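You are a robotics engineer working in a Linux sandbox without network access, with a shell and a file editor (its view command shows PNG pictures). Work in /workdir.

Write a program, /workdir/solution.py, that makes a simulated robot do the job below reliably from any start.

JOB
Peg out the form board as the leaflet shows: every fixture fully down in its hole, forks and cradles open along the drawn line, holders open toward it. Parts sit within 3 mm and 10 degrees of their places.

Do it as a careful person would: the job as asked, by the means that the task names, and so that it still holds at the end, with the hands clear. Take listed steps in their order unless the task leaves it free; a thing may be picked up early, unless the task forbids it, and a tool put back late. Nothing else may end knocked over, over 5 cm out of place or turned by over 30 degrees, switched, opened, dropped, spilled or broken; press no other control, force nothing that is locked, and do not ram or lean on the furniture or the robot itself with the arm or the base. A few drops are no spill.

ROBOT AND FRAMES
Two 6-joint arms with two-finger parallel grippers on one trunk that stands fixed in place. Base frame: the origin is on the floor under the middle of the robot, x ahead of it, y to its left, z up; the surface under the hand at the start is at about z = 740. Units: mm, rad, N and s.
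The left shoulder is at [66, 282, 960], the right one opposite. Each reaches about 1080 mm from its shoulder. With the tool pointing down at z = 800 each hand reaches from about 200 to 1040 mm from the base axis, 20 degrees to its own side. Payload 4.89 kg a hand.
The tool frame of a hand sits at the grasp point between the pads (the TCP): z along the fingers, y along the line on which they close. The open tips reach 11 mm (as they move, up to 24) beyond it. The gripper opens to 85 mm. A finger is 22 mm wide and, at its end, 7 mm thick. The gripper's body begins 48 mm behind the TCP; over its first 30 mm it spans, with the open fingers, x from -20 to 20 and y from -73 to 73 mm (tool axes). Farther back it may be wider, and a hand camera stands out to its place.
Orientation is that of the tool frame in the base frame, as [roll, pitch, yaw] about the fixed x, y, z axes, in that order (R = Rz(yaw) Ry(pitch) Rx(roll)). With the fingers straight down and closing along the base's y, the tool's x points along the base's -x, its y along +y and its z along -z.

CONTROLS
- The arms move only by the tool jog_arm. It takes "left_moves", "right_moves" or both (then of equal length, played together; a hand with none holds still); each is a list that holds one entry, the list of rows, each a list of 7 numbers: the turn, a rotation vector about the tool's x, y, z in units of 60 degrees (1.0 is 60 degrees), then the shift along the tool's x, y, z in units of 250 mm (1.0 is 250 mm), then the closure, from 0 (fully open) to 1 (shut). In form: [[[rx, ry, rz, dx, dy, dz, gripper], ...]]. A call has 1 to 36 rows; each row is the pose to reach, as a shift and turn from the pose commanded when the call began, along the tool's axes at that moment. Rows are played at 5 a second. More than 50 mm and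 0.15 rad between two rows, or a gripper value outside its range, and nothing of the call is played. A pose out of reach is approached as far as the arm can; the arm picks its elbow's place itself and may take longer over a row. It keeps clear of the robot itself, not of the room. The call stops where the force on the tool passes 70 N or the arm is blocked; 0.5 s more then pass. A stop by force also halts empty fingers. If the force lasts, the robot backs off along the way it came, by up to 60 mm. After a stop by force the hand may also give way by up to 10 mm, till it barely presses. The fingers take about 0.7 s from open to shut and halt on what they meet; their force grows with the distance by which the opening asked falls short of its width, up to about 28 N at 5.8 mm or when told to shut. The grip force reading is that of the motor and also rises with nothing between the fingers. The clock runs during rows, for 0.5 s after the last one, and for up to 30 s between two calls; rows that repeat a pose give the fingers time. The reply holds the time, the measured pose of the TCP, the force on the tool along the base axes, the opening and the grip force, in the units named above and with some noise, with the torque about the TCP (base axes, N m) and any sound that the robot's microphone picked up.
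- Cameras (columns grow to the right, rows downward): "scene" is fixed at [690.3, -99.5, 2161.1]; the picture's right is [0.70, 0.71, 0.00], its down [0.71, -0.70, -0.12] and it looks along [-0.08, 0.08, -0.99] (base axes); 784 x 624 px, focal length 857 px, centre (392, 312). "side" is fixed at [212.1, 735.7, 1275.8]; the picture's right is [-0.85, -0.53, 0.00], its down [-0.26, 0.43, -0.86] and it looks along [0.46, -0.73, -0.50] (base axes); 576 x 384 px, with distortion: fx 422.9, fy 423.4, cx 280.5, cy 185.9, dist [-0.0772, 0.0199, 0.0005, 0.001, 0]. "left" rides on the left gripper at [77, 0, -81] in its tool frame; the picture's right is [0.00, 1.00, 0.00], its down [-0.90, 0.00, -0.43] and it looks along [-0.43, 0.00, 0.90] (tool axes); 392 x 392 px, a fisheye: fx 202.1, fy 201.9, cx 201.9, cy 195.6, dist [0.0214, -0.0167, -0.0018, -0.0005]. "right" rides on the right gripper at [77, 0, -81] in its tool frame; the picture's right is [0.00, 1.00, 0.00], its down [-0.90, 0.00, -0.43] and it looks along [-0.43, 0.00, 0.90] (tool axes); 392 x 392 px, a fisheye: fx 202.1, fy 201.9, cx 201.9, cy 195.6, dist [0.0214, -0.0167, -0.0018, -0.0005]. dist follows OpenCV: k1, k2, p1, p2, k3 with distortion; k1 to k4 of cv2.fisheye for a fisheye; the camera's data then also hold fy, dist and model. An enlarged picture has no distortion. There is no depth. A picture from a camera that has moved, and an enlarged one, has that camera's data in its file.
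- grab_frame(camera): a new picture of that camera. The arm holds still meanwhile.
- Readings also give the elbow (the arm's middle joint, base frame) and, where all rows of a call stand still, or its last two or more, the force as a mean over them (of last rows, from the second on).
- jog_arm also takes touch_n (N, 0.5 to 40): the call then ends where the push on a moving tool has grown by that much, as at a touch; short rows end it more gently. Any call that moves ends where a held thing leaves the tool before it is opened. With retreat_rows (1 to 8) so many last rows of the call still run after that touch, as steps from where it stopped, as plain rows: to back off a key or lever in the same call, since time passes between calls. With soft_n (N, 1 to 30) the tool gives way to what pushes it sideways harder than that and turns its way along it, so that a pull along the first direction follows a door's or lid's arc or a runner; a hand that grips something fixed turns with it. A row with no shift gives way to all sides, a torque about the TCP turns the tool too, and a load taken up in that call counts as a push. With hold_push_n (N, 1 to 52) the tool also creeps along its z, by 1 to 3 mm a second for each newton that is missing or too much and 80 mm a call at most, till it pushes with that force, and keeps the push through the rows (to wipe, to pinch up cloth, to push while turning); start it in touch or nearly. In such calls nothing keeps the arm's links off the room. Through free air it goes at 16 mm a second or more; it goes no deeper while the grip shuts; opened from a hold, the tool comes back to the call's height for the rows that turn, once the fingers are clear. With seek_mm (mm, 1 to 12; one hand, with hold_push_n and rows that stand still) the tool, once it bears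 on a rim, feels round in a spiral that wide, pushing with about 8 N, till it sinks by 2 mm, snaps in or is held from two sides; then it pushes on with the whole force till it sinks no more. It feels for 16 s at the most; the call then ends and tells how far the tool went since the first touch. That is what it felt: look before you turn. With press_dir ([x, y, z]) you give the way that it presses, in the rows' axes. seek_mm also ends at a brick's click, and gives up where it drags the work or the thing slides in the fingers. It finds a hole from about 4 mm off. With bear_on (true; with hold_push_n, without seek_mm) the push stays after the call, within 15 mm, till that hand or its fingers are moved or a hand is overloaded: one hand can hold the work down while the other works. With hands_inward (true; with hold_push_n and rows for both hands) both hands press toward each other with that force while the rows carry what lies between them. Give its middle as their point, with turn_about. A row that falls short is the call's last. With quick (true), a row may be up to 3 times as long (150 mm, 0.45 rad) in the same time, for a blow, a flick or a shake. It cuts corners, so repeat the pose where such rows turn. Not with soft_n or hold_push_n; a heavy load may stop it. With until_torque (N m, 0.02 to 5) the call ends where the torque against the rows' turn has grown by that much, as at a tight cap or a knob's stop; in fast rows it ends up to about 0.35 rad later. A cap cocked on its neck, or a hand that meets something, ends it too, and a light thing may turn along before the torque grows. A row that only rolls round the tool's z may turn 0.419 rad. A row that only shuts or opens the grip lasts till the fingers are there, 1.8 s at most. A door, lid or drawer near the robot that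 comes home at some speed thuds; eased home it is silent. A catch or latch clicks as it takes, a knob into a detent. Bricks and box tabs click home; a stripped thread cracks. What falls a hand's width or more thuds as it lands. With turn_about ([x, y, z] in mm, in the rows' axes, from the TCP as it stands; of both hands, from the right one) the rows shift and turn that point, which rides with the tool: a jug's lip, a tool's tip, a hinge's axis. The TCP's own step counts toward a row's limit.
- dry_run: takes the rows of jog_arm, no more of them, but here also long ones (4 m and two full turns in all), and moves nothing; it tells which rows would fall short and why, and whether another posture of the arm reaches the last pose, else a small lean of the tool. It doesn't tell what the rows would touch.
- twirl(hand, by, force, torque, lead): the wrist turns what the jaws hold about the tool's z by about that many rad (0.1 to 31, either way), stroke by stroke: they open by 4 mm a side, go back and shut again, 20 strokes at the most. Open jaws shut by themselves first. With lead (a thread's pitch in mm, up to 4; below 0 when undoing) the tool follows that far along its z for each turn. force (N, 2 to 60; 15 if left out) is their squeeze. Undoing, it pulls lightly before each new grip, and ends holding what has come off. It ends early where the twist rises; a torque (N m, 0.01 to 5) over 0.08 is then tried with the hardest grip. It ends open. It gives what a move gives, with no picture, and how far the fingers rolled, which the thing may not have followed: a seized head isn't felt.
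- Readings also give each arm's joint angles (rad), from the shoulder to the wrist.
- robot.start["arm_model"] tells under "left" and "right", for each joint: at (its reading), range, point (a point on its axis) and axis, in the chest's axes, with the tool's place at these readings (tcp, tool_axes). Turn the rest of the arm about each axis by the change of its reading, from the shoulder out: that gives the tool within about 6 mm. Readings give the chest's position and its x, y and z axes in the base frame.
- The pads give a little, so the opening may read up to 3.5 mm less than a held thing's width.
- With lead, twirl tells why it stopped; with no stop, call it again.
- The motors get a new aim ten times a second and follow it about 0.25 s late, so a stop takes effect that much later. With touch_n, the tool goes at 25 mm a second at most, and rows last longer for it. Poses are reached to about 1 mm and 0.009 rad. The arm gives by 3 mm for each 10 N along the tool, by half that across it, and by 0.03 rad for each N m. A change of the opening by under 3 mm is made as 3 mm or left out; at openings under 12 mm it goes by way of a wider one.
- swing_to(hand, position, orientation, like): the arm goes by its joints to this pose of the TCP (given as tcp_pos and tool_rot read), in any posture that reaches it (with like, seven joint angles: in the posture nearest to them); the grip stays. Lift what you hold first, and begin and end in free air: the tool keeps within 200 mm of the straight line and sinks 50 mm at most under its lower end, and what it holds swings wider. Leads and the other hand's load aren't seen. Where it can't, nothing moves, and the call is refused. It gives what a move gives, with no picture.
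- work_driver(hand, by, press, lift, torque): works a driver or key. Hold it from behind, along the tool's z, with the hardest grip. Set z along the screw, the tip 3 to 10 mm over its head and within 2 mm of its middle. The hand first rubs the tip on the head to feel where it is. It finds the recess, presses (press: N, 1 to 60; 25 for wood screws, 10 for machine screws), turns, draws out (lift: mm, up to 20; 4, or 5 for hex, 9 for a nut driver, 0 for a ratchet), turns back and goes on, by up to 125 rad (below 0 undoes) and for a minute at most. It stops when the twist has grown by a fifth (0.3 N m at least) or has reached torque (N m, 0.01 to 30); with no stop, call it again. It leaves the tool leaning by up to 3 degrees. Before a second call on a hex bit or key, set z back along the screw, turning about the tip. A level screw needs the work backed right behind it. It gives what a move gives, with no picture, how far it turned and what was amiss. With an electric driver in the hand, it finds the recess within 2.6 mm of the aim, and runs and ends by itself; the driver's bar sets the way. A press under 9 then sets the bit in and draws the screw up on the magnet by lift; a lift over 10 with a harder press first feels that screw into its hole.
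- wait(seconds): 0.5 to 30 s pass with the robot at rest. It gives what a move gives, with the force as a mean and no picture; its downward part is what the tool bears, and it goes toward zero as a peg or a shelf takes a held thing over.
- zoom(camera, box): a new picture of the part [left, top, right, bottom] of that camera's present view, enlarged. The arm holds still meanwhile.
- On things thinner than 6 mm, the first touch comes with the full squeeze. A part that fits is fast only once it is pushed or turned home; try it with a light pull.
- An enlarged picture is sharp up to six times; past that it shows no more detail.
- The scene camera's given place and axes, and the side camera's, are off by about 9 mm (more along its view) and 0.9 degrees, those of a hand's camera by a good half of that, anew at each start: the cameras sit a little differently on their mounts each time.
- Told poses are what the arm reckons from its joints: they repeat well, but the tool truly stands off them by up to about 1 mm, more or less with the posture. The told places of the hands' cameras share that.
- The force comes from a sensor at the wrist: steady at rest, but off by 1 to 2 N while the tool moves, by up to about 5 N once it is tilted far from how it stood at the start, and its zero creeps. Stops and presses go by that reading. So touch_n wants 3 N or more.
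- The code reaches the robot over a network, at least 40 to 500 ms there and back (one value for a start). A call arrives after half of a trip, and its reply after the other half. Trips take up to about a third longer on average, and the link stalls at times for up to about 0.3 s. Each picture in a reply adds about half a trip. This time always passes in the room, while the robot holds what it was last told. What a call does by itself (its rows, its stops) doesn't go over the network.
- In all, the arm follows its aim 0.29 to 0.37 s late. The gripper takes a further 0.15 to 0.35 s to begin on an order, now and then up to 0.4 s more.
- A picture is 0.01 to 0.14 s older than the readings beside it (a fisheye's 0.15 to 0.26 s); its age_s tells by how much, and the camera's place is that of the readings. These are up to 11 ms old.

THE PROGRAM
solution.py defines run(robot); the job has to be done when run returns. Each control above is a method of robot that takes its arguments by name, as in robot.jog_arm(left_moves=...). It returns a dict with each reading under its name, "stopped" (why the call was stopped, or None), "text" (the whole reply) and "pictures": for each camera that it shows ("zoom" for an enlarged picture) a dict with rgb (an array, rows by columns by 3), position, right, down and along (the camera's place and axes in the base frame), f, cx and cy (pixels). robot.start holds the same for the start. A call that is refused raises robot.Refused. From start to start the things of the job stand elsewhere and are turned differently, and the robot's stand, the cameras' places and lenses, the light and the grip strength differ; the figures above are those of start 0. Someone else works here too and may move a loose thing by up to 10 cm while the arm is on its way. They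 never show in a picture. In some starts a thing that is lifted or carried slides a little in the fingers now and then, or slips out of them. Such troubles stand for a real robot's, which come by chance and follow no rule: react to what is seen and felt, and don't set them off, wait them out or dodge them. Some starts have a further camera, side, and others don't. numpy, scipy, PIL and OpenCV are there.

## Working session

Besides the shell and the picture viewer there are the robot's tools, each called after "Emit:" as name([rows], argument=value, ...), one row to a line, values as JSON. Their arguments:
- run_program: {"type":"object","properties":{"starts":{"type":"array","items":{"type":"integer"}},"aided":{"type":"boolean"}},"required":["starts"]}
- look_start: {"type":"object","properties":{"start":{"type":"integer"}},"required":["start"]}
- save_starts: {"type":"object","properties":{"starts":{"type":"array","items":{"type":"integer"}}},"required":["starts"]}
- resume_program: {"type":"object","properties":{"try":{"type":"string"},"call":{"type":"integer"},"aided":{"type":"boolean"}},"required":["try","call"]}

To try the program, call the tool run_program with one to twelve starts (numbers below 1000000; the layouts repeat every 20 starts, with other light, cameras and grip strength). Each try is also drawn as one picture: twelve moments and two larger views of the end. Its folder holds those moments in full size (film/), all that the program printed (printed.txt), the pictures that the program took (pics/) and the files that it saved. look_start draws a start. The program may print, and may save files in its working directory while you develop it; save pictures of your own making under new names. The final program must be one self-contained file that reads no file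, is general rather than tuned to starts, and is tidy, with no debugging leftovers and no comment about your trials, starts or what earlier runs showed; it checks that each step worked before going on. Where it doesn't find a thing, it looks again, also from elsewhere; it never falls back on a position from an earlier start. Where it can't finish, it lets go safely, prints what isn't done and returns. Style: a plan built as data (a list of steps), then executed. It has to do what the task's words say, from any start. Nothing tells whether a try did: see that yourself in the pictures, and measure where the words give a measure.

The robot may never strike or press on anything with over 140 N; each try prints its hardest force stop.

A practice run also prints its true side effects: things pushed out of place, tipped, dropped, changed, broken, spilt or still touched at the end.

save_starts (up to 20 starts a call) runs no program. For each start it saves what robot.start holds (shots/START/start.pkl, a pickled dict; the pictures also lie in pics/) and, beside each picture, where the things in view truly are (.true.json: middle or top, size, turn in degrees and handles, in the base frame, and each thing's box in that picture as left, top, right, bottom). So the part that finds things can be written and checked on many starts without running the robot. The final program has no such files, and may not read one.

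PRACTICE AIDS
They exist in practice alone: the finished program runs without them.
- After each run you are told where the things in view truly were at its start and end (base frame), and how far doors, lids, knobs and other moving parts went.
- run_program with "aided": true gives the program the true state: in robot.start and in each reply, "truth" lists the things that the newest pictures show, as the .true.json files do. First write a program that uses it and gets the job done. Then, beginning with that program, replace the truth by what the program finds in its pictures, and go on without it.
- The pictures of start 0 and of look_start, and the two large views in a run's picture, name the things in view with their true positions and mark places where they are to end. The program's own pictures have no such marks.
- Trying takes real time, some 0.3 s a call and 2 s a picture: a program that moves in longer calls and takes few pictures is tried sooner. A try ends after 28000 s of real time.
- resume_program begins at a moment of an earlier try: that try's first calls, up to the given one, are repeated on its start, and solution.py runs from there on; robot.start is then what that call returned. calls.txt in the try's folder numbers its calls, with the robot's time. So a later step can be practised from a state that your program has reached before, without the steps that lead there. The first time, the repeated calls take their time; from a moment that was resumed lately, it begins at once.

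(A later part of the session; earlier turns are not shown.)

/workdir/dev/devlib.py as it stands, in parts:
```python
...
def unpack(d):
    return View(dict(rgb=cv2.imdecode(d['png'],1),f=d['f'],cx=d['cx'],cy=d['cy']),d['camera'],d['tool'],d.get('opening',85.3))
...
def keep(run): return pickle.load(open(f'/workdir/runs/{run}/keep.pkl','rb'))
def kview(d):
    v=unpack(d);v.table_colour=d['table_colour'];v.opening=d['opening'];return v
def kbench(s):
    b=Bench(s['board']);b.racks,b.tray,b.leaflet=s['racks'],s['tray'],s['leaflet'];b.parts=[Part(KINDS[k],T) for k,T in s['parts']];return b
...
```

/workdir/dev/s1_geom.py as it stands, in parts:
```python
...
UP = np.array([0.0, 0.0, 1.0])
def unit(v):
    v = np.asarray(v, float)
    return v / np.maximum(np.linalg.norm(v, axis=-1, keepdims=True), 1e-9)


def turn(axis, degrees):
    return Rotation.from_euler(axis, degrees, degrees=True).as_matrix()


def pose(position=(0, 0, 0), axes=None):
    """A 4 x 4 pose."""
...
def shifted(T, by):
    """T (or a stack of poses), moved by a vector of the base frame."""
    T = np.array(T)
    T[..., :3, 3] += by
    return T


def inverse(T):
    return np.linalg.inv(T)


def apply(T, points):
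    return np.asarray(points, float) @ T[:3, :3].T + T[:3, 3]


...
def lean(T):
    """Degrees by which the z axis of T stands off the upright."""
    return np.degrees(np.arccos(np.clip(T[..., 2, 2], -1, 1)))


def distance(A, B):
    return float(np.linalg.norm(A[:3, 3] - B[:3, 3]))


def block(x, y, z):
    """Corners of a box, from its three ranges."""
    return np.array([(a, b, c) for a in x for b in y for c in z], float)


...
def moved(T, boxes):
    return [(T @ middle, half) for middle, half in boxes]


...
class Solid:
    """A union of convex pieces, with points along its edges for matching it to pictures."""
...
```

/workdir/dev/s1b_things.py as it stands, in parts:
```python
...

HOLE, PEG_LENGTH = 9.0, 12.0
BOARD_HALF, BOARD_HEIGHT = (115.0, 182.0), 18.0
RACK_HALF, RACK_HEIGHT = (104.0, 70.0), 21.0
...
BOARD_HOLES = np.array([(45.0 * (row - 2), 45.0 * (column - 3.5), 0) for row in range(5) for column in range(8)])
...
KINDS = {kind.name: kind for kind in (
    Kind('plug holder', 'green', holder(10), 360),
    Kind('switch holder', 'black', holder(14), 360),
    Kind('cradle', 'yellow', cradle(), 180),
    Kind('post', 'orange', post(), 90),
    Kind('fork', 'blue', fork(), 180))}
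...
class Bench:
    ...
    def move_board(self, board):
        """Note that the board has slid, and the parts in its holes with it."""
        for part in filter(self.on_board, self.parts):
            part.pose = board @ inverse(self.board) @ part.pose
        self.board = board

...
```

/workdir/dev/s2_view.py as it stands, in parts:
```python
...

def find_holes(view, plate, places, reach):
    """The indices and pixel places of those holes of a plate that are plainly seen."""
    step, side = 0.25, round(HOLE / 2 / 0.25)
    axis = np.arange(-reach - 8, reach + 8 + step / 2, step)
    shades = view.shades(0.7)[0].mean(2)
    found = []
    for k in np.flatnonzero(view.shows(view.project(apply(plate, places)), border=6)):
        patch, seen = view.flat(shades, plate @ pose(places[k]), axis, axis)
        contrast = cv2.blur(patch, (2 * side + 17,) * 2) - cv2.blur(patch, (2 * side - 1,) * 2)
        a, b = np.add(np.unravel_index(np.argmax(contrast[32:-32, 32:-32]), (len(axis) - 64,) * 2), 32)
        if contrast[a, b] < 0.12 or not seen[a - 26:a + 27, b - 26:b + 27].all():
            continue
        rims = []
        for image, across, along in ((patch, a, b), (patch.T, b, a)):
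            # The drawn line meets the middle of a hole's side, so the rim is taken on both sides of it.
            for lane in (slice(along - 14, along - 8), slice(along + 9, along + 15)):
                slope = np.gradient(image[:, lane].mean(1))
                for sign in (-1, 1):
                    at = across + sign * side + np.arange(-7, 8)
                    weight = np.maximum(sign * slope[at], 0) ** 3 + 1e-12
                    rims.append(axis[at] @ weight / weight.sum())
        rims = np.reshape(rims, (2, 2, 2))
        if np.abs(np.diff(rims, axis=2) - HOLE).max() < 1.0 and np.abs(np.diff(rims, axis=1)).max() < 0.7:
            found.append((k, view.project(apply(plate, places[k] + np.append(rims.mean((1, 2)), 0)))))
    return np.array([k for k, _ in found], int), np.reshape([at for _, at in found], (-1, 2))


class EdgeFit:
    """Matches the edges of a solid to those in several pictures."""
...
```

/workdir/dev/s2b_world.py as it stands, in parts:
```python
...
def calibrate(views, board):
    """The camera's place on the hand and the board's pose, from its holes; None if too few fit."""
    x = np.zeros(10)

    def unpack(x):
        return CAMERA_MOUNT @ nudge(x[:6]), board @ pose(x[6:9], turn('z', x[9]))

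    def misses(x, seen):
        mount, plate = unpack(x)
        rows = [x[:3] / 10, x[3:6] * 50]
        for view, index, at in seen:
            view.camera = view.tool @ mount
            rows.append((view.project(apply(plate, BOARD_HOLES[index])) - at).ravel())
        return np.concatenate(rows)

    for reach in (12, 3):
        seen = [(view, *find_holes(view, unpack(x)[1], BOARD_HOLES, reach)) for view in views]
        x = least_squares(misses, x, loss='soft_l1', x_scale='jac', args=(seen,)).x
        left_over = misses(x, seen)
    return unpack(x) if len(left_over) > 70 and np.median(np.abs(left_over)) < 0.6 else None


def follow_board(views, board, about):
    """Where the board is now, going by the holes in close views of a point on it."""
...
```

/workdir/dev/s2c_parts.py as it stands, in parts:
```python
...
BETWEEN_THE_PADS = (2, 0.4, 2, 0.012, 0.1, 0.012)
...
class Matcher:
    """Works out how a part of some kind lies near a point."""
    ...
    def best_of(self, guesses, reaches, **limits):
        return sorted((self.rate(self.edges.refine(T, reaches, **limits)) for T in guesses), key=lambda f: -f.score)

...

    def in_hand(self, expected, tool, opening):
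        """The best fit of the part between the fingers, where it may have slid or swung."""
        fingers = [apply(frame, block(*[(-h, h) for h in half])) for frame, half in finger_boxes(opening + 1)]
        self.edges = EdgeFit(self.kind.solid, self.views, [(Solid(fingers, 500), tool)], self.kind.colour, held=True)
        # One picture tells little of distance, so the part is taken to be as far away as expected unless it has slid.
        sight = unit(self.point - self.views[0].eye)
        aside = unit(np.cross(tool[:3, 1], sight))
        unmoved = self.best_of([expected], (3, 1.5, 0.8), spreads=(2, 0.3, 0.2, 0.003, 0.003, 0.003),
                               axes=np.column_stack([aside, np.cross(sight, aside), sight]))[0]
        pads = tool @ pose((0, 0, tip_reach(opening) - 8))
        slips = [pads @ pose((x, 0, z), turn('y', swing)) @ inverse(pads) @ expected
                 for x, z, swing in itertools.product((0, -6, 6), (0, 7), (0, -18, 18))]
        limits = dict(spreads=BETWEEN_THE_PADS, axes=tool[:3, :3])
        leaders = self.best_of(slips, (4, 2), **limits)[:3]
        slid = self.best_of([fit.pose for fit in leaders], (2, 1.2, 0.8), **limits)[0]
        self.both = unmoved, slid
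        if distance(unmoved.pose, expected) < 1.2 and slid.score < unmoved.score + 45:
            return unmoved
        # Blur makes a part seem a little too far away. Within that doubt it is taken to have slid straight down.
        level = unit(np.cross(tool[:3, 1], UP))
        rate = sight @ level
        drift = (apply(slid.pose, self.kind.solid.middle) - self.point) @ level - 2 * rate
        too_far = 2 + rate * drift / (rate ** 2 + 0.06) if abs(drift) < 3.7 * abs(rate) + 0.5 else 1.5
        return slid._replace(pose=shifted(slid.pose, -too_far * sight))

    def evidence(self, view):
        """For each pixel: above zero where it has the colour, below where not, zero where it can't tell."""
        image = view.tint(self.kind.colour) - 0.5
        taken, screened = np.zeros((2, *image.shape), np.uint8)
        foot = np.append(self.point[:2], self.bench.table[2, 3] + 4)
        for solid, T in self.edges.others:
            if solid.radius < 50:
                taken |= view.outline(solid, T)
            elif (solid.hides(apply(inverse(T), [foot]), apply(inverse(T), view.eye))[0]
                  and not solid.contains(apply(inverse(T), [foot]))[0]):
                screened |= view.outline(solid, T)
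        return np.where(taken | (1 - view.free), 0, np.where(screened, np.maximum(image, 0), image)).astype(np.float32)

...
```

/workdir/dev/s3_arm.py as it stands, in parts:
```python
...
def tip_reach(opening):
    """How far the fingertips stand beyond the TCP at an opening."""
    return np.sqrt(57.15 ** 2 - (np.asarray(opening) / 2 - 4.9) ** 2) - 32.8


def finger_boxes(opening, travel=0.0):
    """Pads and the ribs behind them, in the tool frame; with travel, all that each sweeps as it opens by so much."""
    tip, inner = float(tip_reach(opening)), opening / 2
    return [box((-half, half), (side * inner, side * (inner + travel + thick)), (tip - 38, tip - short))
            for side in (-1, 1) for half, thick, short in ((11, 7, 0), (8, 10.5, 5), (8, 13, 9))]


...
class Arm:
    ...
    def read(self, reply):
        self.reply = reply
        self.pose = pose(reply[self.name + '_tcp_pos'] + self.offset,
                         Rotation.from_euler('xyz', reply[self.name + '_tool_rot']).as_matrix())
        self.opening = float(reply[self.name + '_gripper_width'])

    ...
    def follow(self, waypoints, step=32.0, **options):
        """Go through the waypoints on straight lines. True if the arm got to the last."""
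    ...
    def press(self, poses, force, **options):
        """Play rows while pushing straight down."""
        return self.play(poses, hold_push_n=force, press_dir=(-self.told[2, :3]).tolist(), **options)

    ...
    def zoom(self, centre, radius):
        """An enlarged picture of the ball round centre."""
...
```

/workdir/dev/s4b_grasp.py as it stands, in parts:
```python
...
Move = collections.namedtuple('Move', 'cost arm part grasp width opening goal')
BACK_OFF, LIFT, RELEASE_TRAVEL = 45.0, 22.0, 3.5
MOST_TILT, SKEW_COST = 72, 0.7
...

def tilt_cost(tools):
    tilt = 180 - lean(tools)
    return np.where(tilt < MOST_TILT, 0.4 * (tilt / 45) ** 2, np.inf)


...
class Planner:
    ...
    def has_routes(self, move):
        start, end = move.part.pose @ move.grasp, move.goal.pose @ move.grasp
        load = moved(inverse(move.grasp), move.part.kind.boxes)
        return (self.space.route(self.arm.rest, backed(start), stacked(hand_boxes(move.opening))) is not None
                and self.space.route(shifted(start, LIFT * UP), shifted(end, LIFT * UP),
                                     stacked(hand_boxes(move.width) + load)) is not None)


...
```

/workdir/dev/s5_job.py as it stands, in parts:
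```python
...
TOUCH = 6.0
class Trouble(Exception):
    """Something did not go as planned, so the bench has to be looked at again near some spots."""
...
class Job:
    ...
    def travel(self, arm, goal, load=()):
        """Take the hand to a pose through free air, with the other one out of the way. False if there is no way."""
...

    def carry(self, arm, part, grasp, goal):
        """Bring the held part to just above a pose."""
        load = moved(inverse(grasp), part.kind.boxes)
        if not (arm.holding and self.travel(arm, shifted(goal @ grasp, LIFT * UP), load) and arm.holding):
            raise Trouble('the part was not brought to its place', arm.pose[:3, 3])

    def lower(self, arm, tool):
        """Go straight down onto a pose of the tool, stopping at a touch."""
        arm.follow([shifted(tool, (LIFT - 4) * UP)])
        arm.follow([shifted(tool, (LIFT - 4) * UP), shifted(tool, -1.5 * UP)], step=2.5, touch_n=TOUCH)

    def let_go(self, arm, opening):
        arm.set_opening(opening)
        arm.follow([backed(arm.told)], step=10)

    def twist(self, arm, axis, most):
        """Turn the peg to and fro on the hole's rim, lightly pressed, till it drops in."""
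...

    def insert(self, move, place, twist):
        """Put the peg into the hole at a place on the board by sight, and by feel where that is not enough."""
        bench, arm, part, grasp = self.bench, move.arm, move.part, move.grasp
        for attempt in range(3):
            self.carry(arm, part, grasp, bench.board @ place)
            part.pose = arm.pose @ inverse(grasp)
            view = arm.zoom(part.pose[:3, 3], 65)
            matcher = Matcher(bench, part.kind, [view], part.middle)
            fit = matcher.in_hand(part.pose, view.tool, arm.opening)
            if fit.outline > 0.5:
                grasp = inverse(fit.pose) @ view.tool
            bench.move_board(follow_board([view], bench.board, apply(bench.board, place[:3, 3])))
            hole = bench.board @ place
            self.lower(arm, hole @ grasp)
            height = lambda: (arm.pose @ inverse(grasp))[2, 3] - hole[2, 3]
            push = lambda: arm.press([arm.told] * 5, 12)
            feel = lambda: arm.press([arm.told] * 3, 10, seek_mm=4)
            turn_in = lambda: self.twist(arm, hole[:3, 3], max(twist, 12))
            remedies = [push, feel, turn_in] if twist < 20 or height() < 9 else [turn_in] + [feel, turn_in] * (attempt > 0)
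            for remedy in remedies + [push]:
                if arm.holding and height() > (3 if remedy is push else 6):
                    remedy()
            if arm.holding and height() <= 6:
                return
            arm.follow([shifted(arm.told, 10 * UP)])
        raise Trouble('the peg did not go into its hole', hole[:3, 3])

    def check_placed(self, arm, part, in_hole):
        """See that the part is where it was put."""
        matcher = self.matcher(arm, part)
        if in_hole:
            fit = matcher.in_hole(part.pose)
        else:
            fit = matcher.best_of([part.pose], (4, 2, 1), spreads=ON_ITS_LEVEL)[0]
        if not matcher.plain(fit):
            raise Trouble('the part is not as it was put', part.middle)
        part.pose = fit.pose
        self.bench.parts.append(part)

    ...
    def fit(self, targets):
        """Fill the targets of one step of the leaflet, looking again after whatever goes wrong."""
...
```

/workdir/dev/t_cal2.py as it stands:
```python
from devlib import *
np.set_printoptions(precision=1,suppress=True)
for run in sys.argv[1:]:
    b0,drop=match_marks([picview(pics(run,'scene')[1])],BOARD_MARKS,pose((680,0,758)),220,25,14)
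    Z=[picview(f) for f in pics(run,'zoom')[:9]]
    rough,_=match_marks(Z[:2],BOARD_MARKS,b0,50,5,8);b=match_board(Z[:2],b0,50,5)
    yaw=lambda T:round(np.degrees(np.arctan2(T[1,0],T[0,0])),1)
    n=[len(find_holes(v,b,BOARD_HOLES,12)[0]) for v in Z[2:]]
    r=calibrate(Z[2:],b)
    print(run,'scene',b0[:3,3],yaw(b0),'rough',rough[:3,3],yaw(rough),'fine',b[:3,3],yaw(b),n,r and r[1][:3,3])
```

```bash
cd /workdir/dev; python3 - <<'PY'
s=open('s2_view.py').read()
s=s.replace('''def find_holes(view, plate, places, reach):
    """The indices and pixel places of those holes of a plate that are plainly seen."""''','''def find_holes(view, plate, places, reach, slack=0.85):
    """The indices and pixel places of those holes of a plate that are plainly seen, and of the right size."""''')
s=s.replace("if np.abs(np.diff(rims, axis=2) - HOLE).max() < 1.0 and","if np.abs(np.diff(rims, axis=2) - SEEN_HOLE).max() < slack and")
open('s2_view.py','w').write(s)
s=open('s1b_things.py').read()
s=s.replace("HOLE, PEG_LENGTH = 9.0, 12.0\n","# In pictures a hole seems a little narrower than it is.\nHOLE, SEEN_HOLE, PEG_LENGTH = 9.0, 8.7, 12.0\n")
open('s1b_things.py','w').write(s)
s=open('s2b_world.py').read()
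s=s.replace('''    for reach in (12, 3):
        seen = [(view, *find_holes(view, unpack(x)[1], BOARD_HOLES, reach)) for view in views]''','''    for reach, slack in ((15, 2.2), (10, 1.6), (3, 1.0)):
        seen = [(view, *find_holes(view, unpack(x)[1], BOARD_HOLES, reach, slack)) for view in views]''')
open('s2b_world.py','w').write(s)

s=open('s2c_parts.py').read()
old=s[s.index("    def in_hand("):s.index("    def evidence")]
new='''    def in_hand(self, expected, tool, opening):
        """The best fit of the part between the fingers, where it may have slid or swung."""
        fingers = [apply(frame, block(*[(-h, h) for h in half])) for frame, half in finger_boxes(opening + 1)]
        self.edges = EdgeFit(self.kind.solid, self.views, self.edges.others + [(Solid(fingers, 500), tool)],
                             self.kind.colour, held=True)
        # One picture tells little of distance, so the part is taken to be as far away as expected unless it has slid.
        sight = unit(self.point - self.views[0].eye)
        aside = unit(np.cross(tool[:3, 1], sight))
        unmoved = self.best_of([expected], (3, 1.5, 0.8), spreads=(2, 0.3, 0.2, 0.003, 0.003, 0.003),
                               axes=np.column_stack([aside, np.cross(sight, aside), sight]))[0]
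        self.both = unmoved, unmoved
        in_place = distance(unmoved.pose, expected) < 1.2
        if in_place and unmoved.outline > 0.8:
            return unmoved
        pads = tool @ pose((0, 0, tip_reach(opening) - 8))
        slips = [shifted(pads @ pose(axes=turn('y', swing)) @ inverse(pads) @ expected, across * aside + along * sight)
                 for across, along, swing in itertools.product(range(-16, 17, 4), (0, 10), (0, -15, 15))]
        merit = lambda fit: -fit.score - 60 * fit.colour
        limits = dict(spreads=BETWEEN_THE_PADS, axes=tool[:3, :3])
        leaders = sorted(self.best_of(slips, (4, 2), **limits), key=merit)[:4]
        slid = min(self.best_of([fit.pose for fit in leaders], (2, 1.2, 0.8), **limits), key=merit)
        self.both = unmoved, slid
        if in_place and slid.score < unmoved.score + 45:
            return unmoved
        # Blur makes a part seem a little too far away. Within that doubt it is taken to have slid straight down.
        level = unit(np.cross(tool[:3, 1], UP))
        rate = sight @ level
        drift = (apply(slid.pose, self.kind.solid.middle) - self.point) @ level - 2 * rate
        too_far = 2 + rate * drift / (rate ** 2 + 0.06) if abs(drift) < 3.7 * abs(rate) + 0.5 else 1.5
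        return slid._replace(pose=shifted(slid.pose, -too_far * sight))

'''
s=s.replace(old,new)
open('s2c_parts.py','w').write(s)
PY
cat > t_hand2.py <<'E'
from devlib import *
for d in sorted(glob.glob('/workdir/runs/'+sys.argv[1])):
    run=os.path.basename(d);K=keep(run);O=[]
    for n,k in enumerate(K):
        if not k['tag'].startswith('hand'): continue
        kind=KINDS[k['kind']];v=kview(k['views'][0]);tool=v.tool;e=k['before'];mid=apply(e,kind.solid.middle)
        m=Matcher(kbench(k['bench']),kind,[v],mid);f=m.in_hand(e,tool,v.opening);O.append(f.outline)
        est=apply(f.pose,kind.solid.middle)-mid;old=apply(k['after'],kind.solid.middle)-mid
        t=k.get('truth');tr=None if t is None else np.array(t['centre'])-mid
        if (tr is not None and np.linalg.norm(tr)>2.4) or np.linalg.norm(est)>1.3 or np.linalg.norm(old)>1.3 or f.outline<.55:
            y=tool[:3,1];h=unit(np.cross(y,UP));h*=np.sign(h@tool[:3,0] or 1)
            show=lambda v:'(%.1f %.1f %.1f)'%(v@h,v@y,v[2])
            rot=np.degrees(tool[:3,:3].T@Rotation.from_matrix(f.pose[:3,:3]@e[:3,:3].T).as_rotvec())
            print(run[2:],n,k['kind'][:4],'t%d c%d'%(180-lean(tool),100*tool[2,0]),'old',show(old),'new',show(est),'sw%.0f s%.0f o%.2f c%.2f'%(rot[1],*f[:3]),'true',show(tr) if tr is not None else '-', t and t.get('tilt'),flush=True)
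E
export OMP_NUM_THREADS=1; (python3 t_hand2.py '015*' > /tmp/d1.txt 2>&1 &); python3 t_cal2.py 015_start33 014_start26 014_start31 | cut -c1-200; python3 t_hand2.py '01[34]*'; cat /tmp/d1.txt
```

```text
015_start33 scene [586.9 -30.6 758. ] -0.9 rough [605.8 -13.8 758. ] -0.1 fine [608.6 -15.2 758. ] -0.1 [1, 3, 2, 6, 5, 6, 3] [605.1 -18.  756.8]
014_start26 scene [748.6   4.9 758. ] -1.4 rough [747.9  21.  758. ] -0.1 fine [750.  21. 758.] -0.1 [12, 7, 5, 10, 8, 9, 12] [754.1  28.5 757.1]
014_start31 scene [659.2 -66.1 758. ] 0.0 rough [649.4 -71.  758. ] 0.5 fine [650.8 -70.3 758. ] 0.5 [15, 16, 6, 10, 7, 9, 11] [654.7 -70.9 757.3]
3_start1 38 crad t0 c0 old (-9.3 0.2 -9.2) new (-8.8 0.2 -8.4) sw0 s83 o0.89 c1.00 true (-9.3 0.6 -8.6) 1
3_start1 41 crad t0 c0 old (0.3 0.0 -0.3) new (0.3 0.0 -0.3) sw0 s78 o0.81 c1.00 true (-1.8 1.3 -1.5) 0
3_start2 9 plug t29 c-49 old (-1.4 -0.1 -3.5) new (0.0 -0.1 -2.8) sw3 s76 o0.89 c0.99 true (-0.4 0.1 -3.4) 1
3_start2 34 post t0 c0 old (-3.5 1.5 1.6) new (-0.3 1.6 5.9) sw-2 s66 o0.90 c0.92 true (-1.1 1.0 4.4) 5
3_start2 35 post t3 c3 old (2.0 -0.3 0.5) new (3.3 -0.2 2.4) sw5 s73 o0.91 c0.95 true (4.9 -0.8 3.5) 5
3_start2 49 post t29 c-49 old (-2.6 0.1 2.0) new (-0.1 0.1 3.1) sw8 s57 o0.79 c0.94 true (-1.5 -1.3 2.2) 6
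4_start24 15 swit t0 c0 old (-2.7 -0.1 -3.5) new (-0.2 -0.1 -0.4) sw2 s100 o0.83 c0.76 true (1.1 -0.1 -0.5) 2
4_start27 76 swit t44 c70 old (0.3 0.1 0.1) new (0.3 0.1 0.1) sw0 s38 o0.75 c0.85 true (5.1 -0.3 6.3) 82
4_start30 52 crad t45 c71 old (-3.1 -0.2 -14.7) new (-3.2 -0.3 -14.4) sw-6 s88 o0.83 c0.92 true (-3.4 0.1 -15.0) 7
4_start31 16 swit t0 c0 old (-2.7 0.0 -4.4) new (-0.2 -0.1 -1.2) sw1 s97 o0.87 c0.87 true (-0.2 0.1 -2.1) 0
4_start31 19 swit t0 c0 old (-1.4 -0.0 -5.5) new (-0.0 -0.1 -3.8) sw1 s89 o0.83 c0.79 true (0.8 -0.4 -4.0) 1
4_start31 69 fork t30 c-50 old (-3.9 0.1 -5.3) new (-0.2 0.1 -3.9) sw11 s80 o0.76 c0.87 true (0.2 -0.3 -4.4) 5
4_start32 3 plug t0 c0 old (0.5 0.0 -4.2) new (0.2 0.0 -4.6) sw-3 s83 o0.94 c1.00 true (0.4 0.1 -4.0) 3
4_start32 42 post t0 c0 old (-1.7 -0.5 -4.2) new (-0.1 -0.5 -1.9) sw2 s75 o0.95 c0.98 true (0.3 0.0 0.6) 1
5_start35 55 fork t0 c0 old (-0.1 0.5 -4.4) new (-0.1 0.5 -4.5) sw1 s73 o0.75 c0.83 true - None
5_start37 17 swit t44 c-70 old (0.0 -0.0 -3.3) new (0.0 -0.0 -3.3) sw3 s135 o0.95 c0.94 true (-0.1 0.6 -2.7) 3
5_start37 57 fork t0 c0 old (-6.0 0.1 -7.2) new (-18.0 0.2 -9.3) sw-7 s56 o0.65 c0.79 true - None
5_start37 58 fork t0 c0 old (-5.6 0.1 -7.2) new (-17.8 0.2 -9.1) sw-6 s55 o0.66 c0.79 true - None
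5_start37 59 fork t0 c0 old (-6.1 0.2 -9.8) new (-17.5 0.1 -9.1) sw-5 s55 o0.64 c0.79 true - None
```

```bash
cd /workdir/dev; python3 - <<'PY'
s=open('s5_job.py').read()
old=s[s.index("    def carry(self"):s.index("    def let_go")]
new='''    def carry(self, arm, part, grasp, goal):
        """Bring the held part to just above a pose."""
        if not (arm.holding and self.travel(arm, shifted(goal @ grasp, LIFT * UP), load_boxes(part, grasp)) and arm.holding):
            raise Trouble('the part was not brought to its place', arm.pose[:3, 3])

    def lower(self, arm, tool):
        """Go straight down onto a pose of the tool, stopping at a touch."""
        arm.follow([shifted(tool, 18 * UP)], step=8)
        arm.follow([shifted(tool, 18 * UP), shifted(tool, -1.5 * UP)], step=2.5, touch_n=TOUCH)

'''
s=s.replace(old,new)
old=s[s.index("    def insert(self"):s.index("    def check_placed")]
new='''    def sight_load(self, arm, part, grasp, place):
        """Hold the part over a place on the board, and see how it sits in the fingers and where the board lies."""
        bench = self.bench
        for _ in range(2):
            self.carry(arm, part, grasp, bench.board @ place)
            expected = arm.pose @ inverse(grasp)
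            middle = apply(expected, part.kind.solid.middle)
            view = arm.zoom(expected[:3, 3], 65)
            bench.move_board(follow_board([view], bench.board, apply(bench.board, place[:3, 3])))
            fit = Matcher(bench, part.kind, [view], middle).in_hand(expected, view.tool, arm.opening)
            if fit.outline > 0.5:
                grasp = inverse(fit.pose) @ view.tool
            if fit.outline <= 0.5 or distance(fit.pose, expected) < 5:
                break
        return grasp

    def insert(self, arm, part, grasp, place, twist):
        """Put the peg into the hole at a place on the board by sight, and by feel where that is not enough.

        Returns whether it went in, and the grasp as it is by then."""
        for attempt in range(3):
            grasp = self.sight_load(arm, part, grasp, place)
            hole = self.bench.board @ place
            self.lower(arm, hole @ grasp)
            height = lambda: (arm.pose @ inverse(grasp))[2, 3] - hole[2, 3]
            push = lambda: arm.press([arm.told] * 5, 12)
            feel = lambda: arm.press([arm.told] * 3, 10, seek_mm=4)
            turn_in = lambda: self.twist(arm, hole[:3, 3], max(twist, 12))
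            if height() > PEG_LENGTH + 4:
                # The part hangs lower in the fingers than it seemed to.
                grasp, remedies = shifted(grasp, (height() - PEG_LENGTH) * UP), []
            elif twist > 20 and height() > 7:
                remedies = [turn_in] + [feel, turn_in] * attempt + [push]
            else:
                remedies = [push, feel, turn_in, push]
            for remedy in remedies:
                if arm.holding and height() > (3 if remedy is push else 6):
                    remedy()
            if arm.holding and height() <= 6:
                return True, grasp
            arm.follow([shifted(arm.told, 12 * UP)])
        return False, grasp

'''
s=s.replace(old,new)
open('s5_job.py','w').write(s)
s=open('s4b_grasp.py').read()
s=s.replace("BACK_OFF, LIFT, RELEASE_TRAVEL = 45.0, 22.0, 3.5","BACK_OFF, LIFT, RELEASE_TRAVEL = 45.0, 30.0, 3.5")
s=s.replace('''def tilt_cost(''','''def load_boxes(part, grasp):
    """A held part in the tool frame, with some air for it to slide."""
    return [(frame, half + 4) for frame, half in moved(inverse(grasp), part.kind.boxes)]


def tilt_cost(''')
s=s.replace('''        load = moved(inverse(move.grasp), move.part.kind.boxes)
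''','''        load = load_boxes(move.part, move.grasp)
''')
open('s4b_grasp.py','w').write(s)
PY
sed -n '/def check_placed/,/def put_down_load/p' s5_job.py
```

```text
    def check_placed(self, arm, part, in_hole):
        """See that the part is where it was put."""
        matcher = self.matcher(arm, part)
        if in_hole:
            fit = matcher.in_hole(part.pose)
        else:
            fit = matcher.best_of([part.pose], (4, 2, 1), spreads=ON_ITS_LEVEL)[0]
        if not matcher.plain(fit):
            raise Trouble('the part is not as it was put', part.middle)
        part.pose = fit.pose
        self.bench.parts.append(part)

    def carry_out(self, move):
        """Take a part and put it at its goal; if that fails, put it back where it was."""
        arm, part, grasp, goal = move.arm, move.part, move.grasp, move.goal
        twist, place = twist_needed(self.bench, part), inverse(self.bench.board) @ goal.pose
        self.inspected = False
        self.take(move)
        origin = part.pose
        try:
            if goal.in_hole:
                self.insert(move, place, twist)
            else:
                self.carry(arm, part, grasp, goal.pose)
                self.lower(arm, goal.pose @ grasp)
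        except Trouble as trouble:
            arm.wait()
            if not arm.holding:
                raise Trouble('the part slipped out of the fingers', *trouble.spots)
            self.shunned.append(goal.pose @ grasp)
            self.carry(arm, part, grasp, origin)
            self.lower(arm, origin @ grasp)
            self.let_go(arm, move.opening)
            raise Trouble(f'{trouble}; it was put back', origin[:3, 3], *trouble.spots)
        self.let_go(arm, move.width + 2 * RELEASE_TRAVEL)
        part.pose = self.bench.board @ place if goal.in_hole else shifted(goal.pose, -UP)
        self.check_placed(arm, part, goal.in_hole)

    def put_down_load(self):
```

```bash
cd /workdir/dev; ls -la; wc -l s*.py; cat s5_job.py
```

```text
total 400
drwxr-xr-x 2 agent agent  4096 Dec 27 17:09 .
drwxr-xr-x 8 agent agent  4096 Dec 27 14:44 ..
-rw-r--r-- 1 agent agent  1937 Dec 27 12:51 base0.py
-rwxr-xr-x 1 agent agent   385 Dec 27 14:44 build.sh
-rw-r--r-- 1 agent agent  3239 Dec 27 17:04 devlib.py
-rw-r--r-- 1 agent agent   457 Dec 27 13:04 fix005.pkl
-rw-r--r-- 1 agent agent   618 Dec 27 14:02 mk_scenes.py
-rw-r--r-- 1 agent agent   797 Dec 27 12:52 mont.py
-rw-r--r-- 1 agent agent   683 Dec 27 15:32 odd.py
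-rw-r--r-- 1 agent agent   220 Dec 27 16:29 s0_head.py
-rw-r--r-- 1 agent agent  8092 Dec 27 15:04 s1_geom.py
-rw-r--r-- 1 agent agent  8244 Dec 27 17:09 s1b_things.py
-rw-r--r-- 1 agent agent 13216 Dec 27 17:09 s2_view.py
-rw-r--r-- 1 agent agent  4875 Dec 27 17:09 s2b_world.py
-rw-r--r-- 1 agent agent 12991 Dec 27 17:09 s2c_parts.py
-rw-r--r-- 1 agent agent  9309 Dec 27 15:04 s3_arm.py
-rw-r--r-- 1 agent agent  2508 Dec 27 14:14 s4_plan.py
-rw-r--r-- 1 agent agent 14312 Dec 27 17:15 s4b_grasp.py
-rw-r--r-- 1 agent agent 18574 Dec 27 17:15 s5_job.py
-rw-r--r-- 1 agent agent 80791 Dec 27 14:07 sc_a.pkl
-rw-r--r-- 1 agent agent 80806 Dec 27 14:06 sc_b.pkl
-rw-r--r-- 1 agent agent   790 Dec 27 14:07 scenes.py
-rw-r--r-- 1 agent agent   768 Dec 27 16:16 t_board.py
-rw-r--r-- 1 agent agent  3177 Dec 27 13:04 t_cal.py
-rw-r--r-- 1 agent agent   584 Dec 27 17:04 t_cal2.py
-rw-r--r-- 1 agent agent  2276 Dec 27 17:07 t_dbg.py
-rw-r--r-- 1 agent agent  1056 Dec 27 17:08 t_dbg2.py
-rw-r--r-- 1 agent agent  2758 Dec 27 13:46 t_det.py
-rw-r--r-- 1 agent agent  1380 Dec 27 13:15 t_dims.py
-rw-r--r-- 1 agent agent  2286 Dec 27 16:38 t_drop.py
-rw-r--r-- 1 agent agent   234 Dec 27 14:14 t_gr.py
-rw-r--r-- 1 agent agent   875 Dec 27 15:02 t_hand.py
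-rw-r--r-- 1 agent agent  1186 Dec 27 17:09 t_hand2.py
-rw-r--r-- 1 agent agent   640 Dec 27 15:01 t_keep.py
-rw-r--r-- 1 agent agent  1525 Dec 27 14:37 t_plan.py
-rw-r--r-- 1 agent agent   949 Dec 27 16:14 t_slides.py
-rw-r--r-- 1 agent agent  2474 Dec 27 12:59 x_base.py
-rw-r--r-- 1 agent agent   939 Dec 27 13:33 x_data.py
-rw-r--r-- 1 agent agent  5130 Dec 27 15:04 x_log.py
-rw-r--r-- 1 agent agent  2769 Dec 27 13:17 x_man.py
-rw-r--r-- 1 agent agent  3853 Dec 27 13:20 x_man2.py
-rw-r--r-- 1 agent agent  1956 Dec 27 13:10 x_view.py
   11 s0_head.py
  198 s1_geom.py
  179 s1b_things.py
  242 s2_view.py
  102 s2b_world.py
  226 s2c_parts.py
  180 s3_arm.py
   45 s4_plan.py
  252 s4b_grasp.py
  384 s5_job.py
   14 scenes.py
 1833 total
# ------------------------------------------------------------------ the job

# Views of the board for calibration: heading, pitch, roll, distance and the point looked at.
CALIBRATION_VIEWS = [(0, 10, 0, 330, (-20, 40)), (0, 15, -25, 280, (-40, 30)), (0, -20, 0, 230, (0, 0)),
                     (0, 15, 25, 200, (-40, 60)), (70, 5, 0, 190, (-45, 40)), (0, 5, 0, 180, (-40, 110)),
                     (-70, 5, 0, 250, (-45, 60))]
# Camera places for a survey, from the middle of the ground; y counts toward the arm's own side.
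SURVEY_EYES = [(-200, -160, 300), (-200, 160, 300), (130, 130, 330), (-10, -30, 370)]
# Pieces of ground that are surveyed as one: middle (from the middle of the board) and half sizes.
Zone = collections.namedtuple('Zone', 'middle half')
BOARD_ZONE = Zone((0, 0), (150, 195))
RACK_ZONES = {side: Zone((15, 315 * side), (215, 150)) for side in (1, -1)}
ZONES = [BOARD_ZONE, *RACK_ZONES.values()] + [
    Zone((x, y * side), half) for side in (1, -1) for x, y, half in (
        (-235, 130, (110, 150)), (-255, 400, (90, 150)), (-20, 520, (215, 78)), (260, 330, (70, 140)))]
TOUCH = 6.0


class Trouble(Exception):
    """Something did not go as planned, so the bench has to be looked at again near some spots."""

    def __init__(self, what, *spots):
        super().__init__(what)
        self.spots = spots


class Job:
    def __init__(self, robot):
        self.robot = robot
        self.arms = [Arm(robot, 'left'), Arm(robot, 'right')]
        self.bench = None
        self.shunned = []
        self.inspected = False

    def arm_on(self, side):
        return self.arms[0 if side > 0 else 1]

    # -- moving

    def travel(self, arm, goal, load=()):
        """Take the hand to a pose through free air, with the other one out of the way. False if there is no way."""
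        for other in self.arms:
            if other is not arm and distance(other.pose, other.rest) > 30:
                self.park(other)
        way = Space(arm, self.bench).route(arm.told, goal, stacked(hand_boxes(arm.opening) + list(load)))
        if way is not None and not arm.follow(way):
            raise Trouble('the arm did not get where it was sent', arm.pose[:3, 3])
        return way is not None

    def park(self, arm):
        way = self.bench and Space(arm, self.bench).route(arm.told, arm.rest, stacked(hand_boxes(arm.opening)))
        arm.follow(way or [shifted(arm.told, max(0, arm.rest[2, 3] - arm.told[2, 3]) * UP), arm.rest])

    def park_both(self):
        for arm in self.arms:
            if distance(arm.pose, arm.rest) > 30:
                self.park(arm)

    def take_station(self, arm, target, offset, depth):
        """Bring the camera to the offset from the target, or as near to that as the room allows."""
        for share, heading in itertools.product((1, 0.75, 0.5, 0.25), (0, -35 * arm.side, 35 * arm.side)):
            if self.travel(arm, aimed(target + np.multiply(offset, (share, share, 1)), target, depth, heading)):
                return True
        return False

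    # -- getting to know the bench

    def find_board(self):
        """Find the board in the scene camera, or else from a raised hand."""
        guess = pose((680, 0, 758))
        picture = self.robot.grab_frame(camera='scene')['pictures']['scene']
        scene = View(picture, pose(picture['position'], picture_axes(picture)))
        board, drop = match_marks([scene], BOARD_MARKS, guess, 220, 25, 14)
        for arm in self.arms:
            if drop < 0.5:
                arm.follow([aimed(np.array([400, 60 * arm.side, 1180]), guess[:3, 3], 250)])
                board, drop = match_marks([arm.zoom(guess[:3, 3], 400)], BOARD_MARKS, guess, 220, 25, 14)
                self.park(arm)
        if drop < 0.5:
            raise Trouble('the form board was not found')
        self.bench = Bench(board)

    def learn_camera(self, side):
        """Calibrate a hand's camera on the board's holes, and find the leaflet's stand."""
        bench, arm = self.bench, self.arm_on(side)
        centre = bench.board[:3, 3]
        self.take_station(arm, centre + (30, 0, 0), (-260, 70 * side, 380), 300)
        wide = [arm.zoom(centre + (30, y, 0), 330) for y in (-130, 130)]
        arm.table_colour = table_colour(wide)
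        board = match_board(wide, bench.board, 50, 5)
        views = []
        for heading, pitch, roll, far, (x, y) in CALIBRATION_VIEWS:
            axes = turn('z', heading) @ TOOL_DOWN @ turn('y', pitch) @ turn('x', roll)
            target = apply(board, (x, y * side, 0))
            eye = target - far * axes @ turn('y', -34) @ UP
            if self.travel(arm, pose(eye - axes @ CAMERA_MOUNT[:3, 3], axes)):
                views.append(arm.zoom(target, 0.4 * far))
        found = calibrate(views, board)
        if found is None:
            raise Trouble('the holes of the form board were not made out')
        arm.mount, board = found
        if side < 0:
            bench = self.bench = Bench(board)
        # Both arms are made to tell the same place for the board.
        arm.offset = bench.board[:3, 3] - board[:3, 3]
        arm.pose, arm.told = shifted(arm.pose, arm.offset), shifted(arm.told, arm.offset)
        for view in wide:
            view.camera = shifted(view.tool, arm.offset) @ arm.mount
        if bench.leaflet is None:
            leaflet, drop = match_marks(wide, LEAFLET_MARKS, bench.table @ pose((160, 0, 0)), 120, 12, 8)
            bench.leaflet = leaflet if drop > 0.35 else None

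    def photograph(self, arm, centre, half):
        """Wide views and a tiling of close views of a piece of ground, from several sides."""
        counts = np.ceil(np.divide(half, 78)).astype(int)
        tiles = [centre + (x, y, 0) for x, y in itertools.product(*[
            (2 * (np.arange(n) + 0.5) / n - 1) * h for n, h in zip(counts, half)])]
        wide, close = [], []
        for x, y, z in SURVEY_EYES:
            if self.take_station(arm, centre, (x, y * arm.side, z), half[0]):
                wide.append(arm.zoom(centre, 300))
                close += [arm.zoom(tile, 100) for tile in tiles]
        return wide, close

    def find_rack(self, side, views):
        """Find the rack on one side and, on the right, the tray next to it."""
        bench = self.bench
        guess = bench.table @ pose((0, 295 * side, RACK_HEIGHT))
        rack, drop = match_marks(views, RACK_MARKS, guess, 120, 20, 8)
        if drop > 0.35:
            bench.racks[side] = rack
        if side < 0:
            tray, drop = match_marks(views, TRAY_MARKS, bench.table @ pose((-50, -470, 0)), 130, 30, 10)
            bench.tray = tray if drop > 0.3 else bench.tray

    def survey(self, zone, fitted_too=False):
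        """Look a zone over from several sides and note how every fixture in it lies."""
        bench, side = self.bench, 1 if zone.middle[1] > 0 else -1
        arm, centre = self.arm_on(side), apply(bench.table, (*zone.middle, BOARD_HEIGHT))
        wide, close = self.photograph(arm, centre, zone.half)
        if zone == RACK_ZONES[side] and wide:
            arm.table_colour = table_colour(wide)
            for view in wide + close:
                view.table_colour = arm.table_colour
            self.find_rack(side, wide)
        if zone == BOARD_ZONE and wide:
            matched = match_board(wide, bench.board, 120, 15)
            apart = distance(matched, bench.board) + 3 * angle_between(matched, bench.board)
            if apart > 4 and holes_shown(close, matched) > holes_shown(close, bench.board):
                bench.move_board(matched)
                fitted_too = True
            bench.move_board(follow_board(close, bench.board, bench.board[:3, 3]))
        if len(wide) > 1:
            find_parts(bench, close, centre, zone.half, [] if fitted_too else list(filter(bench.is_fitted, bench.parts)))

    def search(self, spots=()):
        """Survey the zones round some spots, and then one zone after another for as long as a fixture is missing."""
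        away = lambda zone, spot: np.max(np.abs(apply(inverse(self.bench.table), spot)[:2] - zone.middle) - zone.half)
        nearest = [min(ZONES, key=lambda zone: away(zone, spot)) for spot in spots]
        for zone in sorted(ZONES, key=lambda zone: min((away(zone, spot) for spot in spots), default=0)):
            if zone in nearest or self.bench.lacks_parts():
                self.survey(zone)

    # -- moving one fixture

    def matcher(self, arm, part, radius=45):
        return Matcher(self.bench, part.kind, [arm.zoom(part.middle, radius)], part.middle, but=part)

    def take(self, move):
        """Check the part from close by, grip it and lift it."""
        arm, part = move.arm, move.part
        if arm.opening > move.opening + 3:
            arm.set_opening(move.opening)
        if not self.travel(arm, backed(part.pose @ move.grasp)):
            raise Trouble('there was no way to the part')
        if arm.opening < move.opening - 1.5:
            arm.set_opening(move.opening)
        matcher = self.matcher(arm, part)
        fit = matcher.best_of([part.pose], (3, 1.5, 0.8), spreads=ON_ITS_LEVEL)[0]
        if not matcher.plain(fit):
            raise Trouble('the part was not where it had been', part.middle)
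        part.pose = fit.pose
        tool = part.pose @ move.grasp
        arm.follow([backed(tool), tool], step=5, touch_n=TOUCH)
        if distance(arm.pose, tool) < 3.5:
            arm.set_opening(0)
        if not (arm.holding and abs(arm.opening - move.width) < 6):
            self.let_go(arm, move.opening)
            raise Trouble('the part was not gripped', part.middle)
        self.bench.parts.remove(part)
        arm.follow([shifted(arm.told, LIFT * UP)], step=8)

    def carry(self, arm, part, grasp, goal):
        """Bring the held part to just above a pose."""
        if not (arm.holding and self.travel(arm, shifted(goal @ grasp, LIFT * UP), load_boxes(part, grasp)) and arm.holding):
            raise Trouble('the part was not brought to its place', arm.pose[:3, 3])

    def lower(self, arm, tool):
        """Go straight down onto a pose of the tool, stopping at a touch."""
        arm.follow([shifted(tool, 18 * UP)], step=8)
        arm.follow([shifted(tool, 18 * UP), shifted(tool, -1.5 * UP)], step=2.5, touch_n=TOUCH)

    def let_go(self, arm, opening):
        arm.set_opening(opening)
        arm.follow([backed(arm.told)], step=10)

    def twist(self, arm, axis, most):
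        """Turn the peg to and fro on the hole's rim, lightly pressed, till it drops in."""
        start, yaw = arm.told, 0.0
        sunk = lambda: start[2, 3] - arm.pose[2, 3]
        at = lambda yaw: pose(axis, turn('z', yaw)) @ pose(-axis) @ shifted(start, -sunk() * UP)
        for end, force in ((most, 4), (-most, 5), (most, 8)):
            for _ in range(3):
                sweep = np.linspace(yaw, end, int(abs(end - yaw) / 3.5) + 2)
                ran_free = arm.press([at(angle) for angle in sweep], force, until_torque=0.15)
                turned = arm.pose[:3, :3] @ start[:3, :3].T
                yaw = np.degrees(np.arctan2(turned[1, 0], turned[0, 0]))
                if sunk() > 2.5 or not ran_free:
                    arm.press([at(yaw - 3 * np.sign(end))] * 6, 8)
                if sunk() > 2.5 or not arm.holding:
                    return
                if ran_free:
                    break

    def sight_load(self, arm, part, grasp, place):
        """Hold the part over a place on the board, and see how it sits in the fingers and where the board lies."""
        bench = self.bench
        for _ in range(2):
            self.carry(arm, part, grasp, bench.board @ place)
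            expected = arm.pose @ inverse(grasp)
            middle = apply(expected, part.kind.solid.middle)
            view = arm.zoom(expected[:3, 3], 65)
            bench.move_board(follow_board([view], bench.board, apply(bench.board, place[:3, 3])))
            fit = Matcher(bench, part.kind, [view], middle).in_hand(expected, view.tool, arm.opening)
            if fit.outline > 0.5:
                grasp = inverse(fit.pose) @ view.tool
            if fit.outline <= 0.5 or distance(fit.pose, expected) < 5:
                break
        return grasp

    def insert(self, arm, part, grasp, place, twist):
        """Put the peg into the hole at a place on the board by sight, and by feel where that is not enough.

        Returns whether it went in, and the grasp as it is by then."""
        for attempt in range(3):
            grasp = self.sight_load(arm, part, grasp, place)
            hole = self.bench.board @ place
            self.lower(arm, hole @ grasp)
            height = lambda: (arm.pose @ inverse(grasp))[2, 3] - hole[2, 3]
            push = lambda: arm.press([arm.told] * 5, 12)
            feel = lambda: arm.press([arm.told] * 3, 10, seek_mm=4)
            turn_in = lambda: self.twist(arm, hole[:3, 3], max(twist, 12))
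            if height() > PEG_LENGTH + 4:
                # The part hangs lower in the fingers than it seemed to.
                grasp, remedies = shifted(grasp, (height() - PEG_LENGTH) * UP), []
            elif twist > 20 and height() > 7:
                remedies = [turn_in] + [feel, turn_in] * attempt + [push]
            else:
                remedies = [push, feel, turn_in, push]
            for remedy in remedies:
                if arm.holding and height() > (3 if remedy is push else 6):
                    remedy()
            if arm.holding and height() <= 6:
                return True, grasp
            arm.follow([shifted(arm.told, 12 * UP)])
        return False, grasp

    def check_placed(self, arm, part, in_hole):
        """See that the part is where it was put."""
        matcher = self.matcher(arm, part)
        if in_hole:
            fit = matcher.in_hole(part.pose)
        else:
            fit = matcher.best_of([part.pose], (4, 2, 1), spreads=ON_ITS_LEVEL)[0]
        if not matcher.plain(fit):
            raise Trouble('the part is not as it was put', part.middle)
        part.pose = fit.pose
        self.bench.parts.append(part)

    def carry_out(self, move):
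        """Take a part and put it at its goal; if that fails, put it back where it was."""
        arm, part, grasp, goal = move.arm, move.part, move.grasp, move.goal
        twist, place = twist_needed(self.bench, part), inverse(self.bench.board) @ goal.pose
        self.inspected = False
        self.take(move)
        origin = part.pose
        try:
            if goal.in_hole:
                self.insert(move, place, twist)
            else:
                self.carry(arm, part, grasp, goal.pose)
                self.lower(arm, goal.pose @ grasp)
        except Trouble as trouble:
            arm.wait()
            if not arm.holding:
                raise Trouble('the part slipped out of the fingers', *trouble.spots)
            self.shunned.append(goal.pose @ grasp)
            self.carry(arm, part, grasp, origin)
            self.lower(arm, origin @ grasp)
            self.let_go(arm, move.opening)
            raise Trouble(f'{trouble}; it was put back', origin[:3, 3], *trouble.spots)
        self.let_go(arm, move.width + 2 * RELEASE_TRAVEL)
        part.pose = self.bench.board @ place if goal.in_hole else shifted(goal.pose, -UP)
        self.check_placed(arm, part, goal.in_hole)

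    def put_down_load(self):
        """Lower whatever a hand still holds till it touches, and let go of it."""
        for arm in self.arms:
            if arm.holding:
                arm.follow([shifted(arm.told, (self.bench.table[2, 3] + 15 - arm.told[2, 3]) * UP)], step=5, touch_n=TOUCH)
                self.let_go(arm, arm.opening + 8)

    # -- the steps of the leaflet

    def fit(self, targets):
        """Fill the targets of one step of the leaflet, looking again after whatever goes wrong."""
        bench, spots, stuck = self.bench, (), False
        for _ in range(8 + 4 * len(targets)):
            tried = []
            try:
                if spots:
                    self.search(spots)
                    spots = ()
                if not bench.unfilled(targets):
                    return
                move = next_move(self.arms, bench, bench.unfilled(targets), self.shunned)
                if move is not None:
                    stuck, tried = False, [move.part.pose @ move.grasp]
                    self.carry_out(move)
                elif stuck:
                    return
                else:
                    stuck, spots = True, [bench.board[:3, 3]] + [
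                        part.middle for part in bench.parts if part.kind.name == targets[0].kind]
            except Trouble as trouble:
                print(f'{targets[0].kind}: {trouble}')
                self.put_down_load()
                self.shunned += tried
                spots = trouble.spots

    def inspect(self):
        """Look at every fixture on the board anew, unless nothing was touched since the last time."""
        if not self.inspected:
            self.survey(BOARD_ZONE, fitted_too=True)
            self.search()
            self.inspected = True

    def report(self):
        targets = [target for step in LEAFLET for target in step]
        undone = self.bench.unfilled(targets) if self.bench else targets
        for kind, (row, column, _) in undone:
            print(f'Not done: the {kind} in row {row + 1}, column {column + 1} from the right.')
        if not undone:
            print('The form board is pegged out.')


Step = collections.namedtuple('Step', 'name action arguments')


def make_plan():
    plan = [Step('park the hands', Job.park_both, ()), Step('find the board', Job.find_board, ())]
    for side in (-1, 1):
        plan += [Step('calibrate a camera', Job.learn_camera, (side,)),
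                 Step('survey a rack', Job.survey, (RACK_ZONES[side],))]
    fitting = [Step(f'fit the {targets[0].kind}s', Job.fit, (targets,)) for targets in LEAFLET]
    inspection = [Step('inspect the board', Job.inspect, ())]
    # A step whose targets are filled does nothing, so the later rounds only mend what is amiss.
    return plan + [Step('search for missing fixtures', Job.search, ())] + fitting + 3 * (fitting + inspection)


def run(robot):
    job = Job(robot)
    for step in make_plan():
        for _ in range(3):
            try:
                step.action(job, *step.arguments)
                break
            except (Trouble, robot.Refused) as trouble:
                print(f'Trying to {step.name}: {trouble}')
                job.put_down_load()
        else:
            break
    job.park_both()
    job.report()
```

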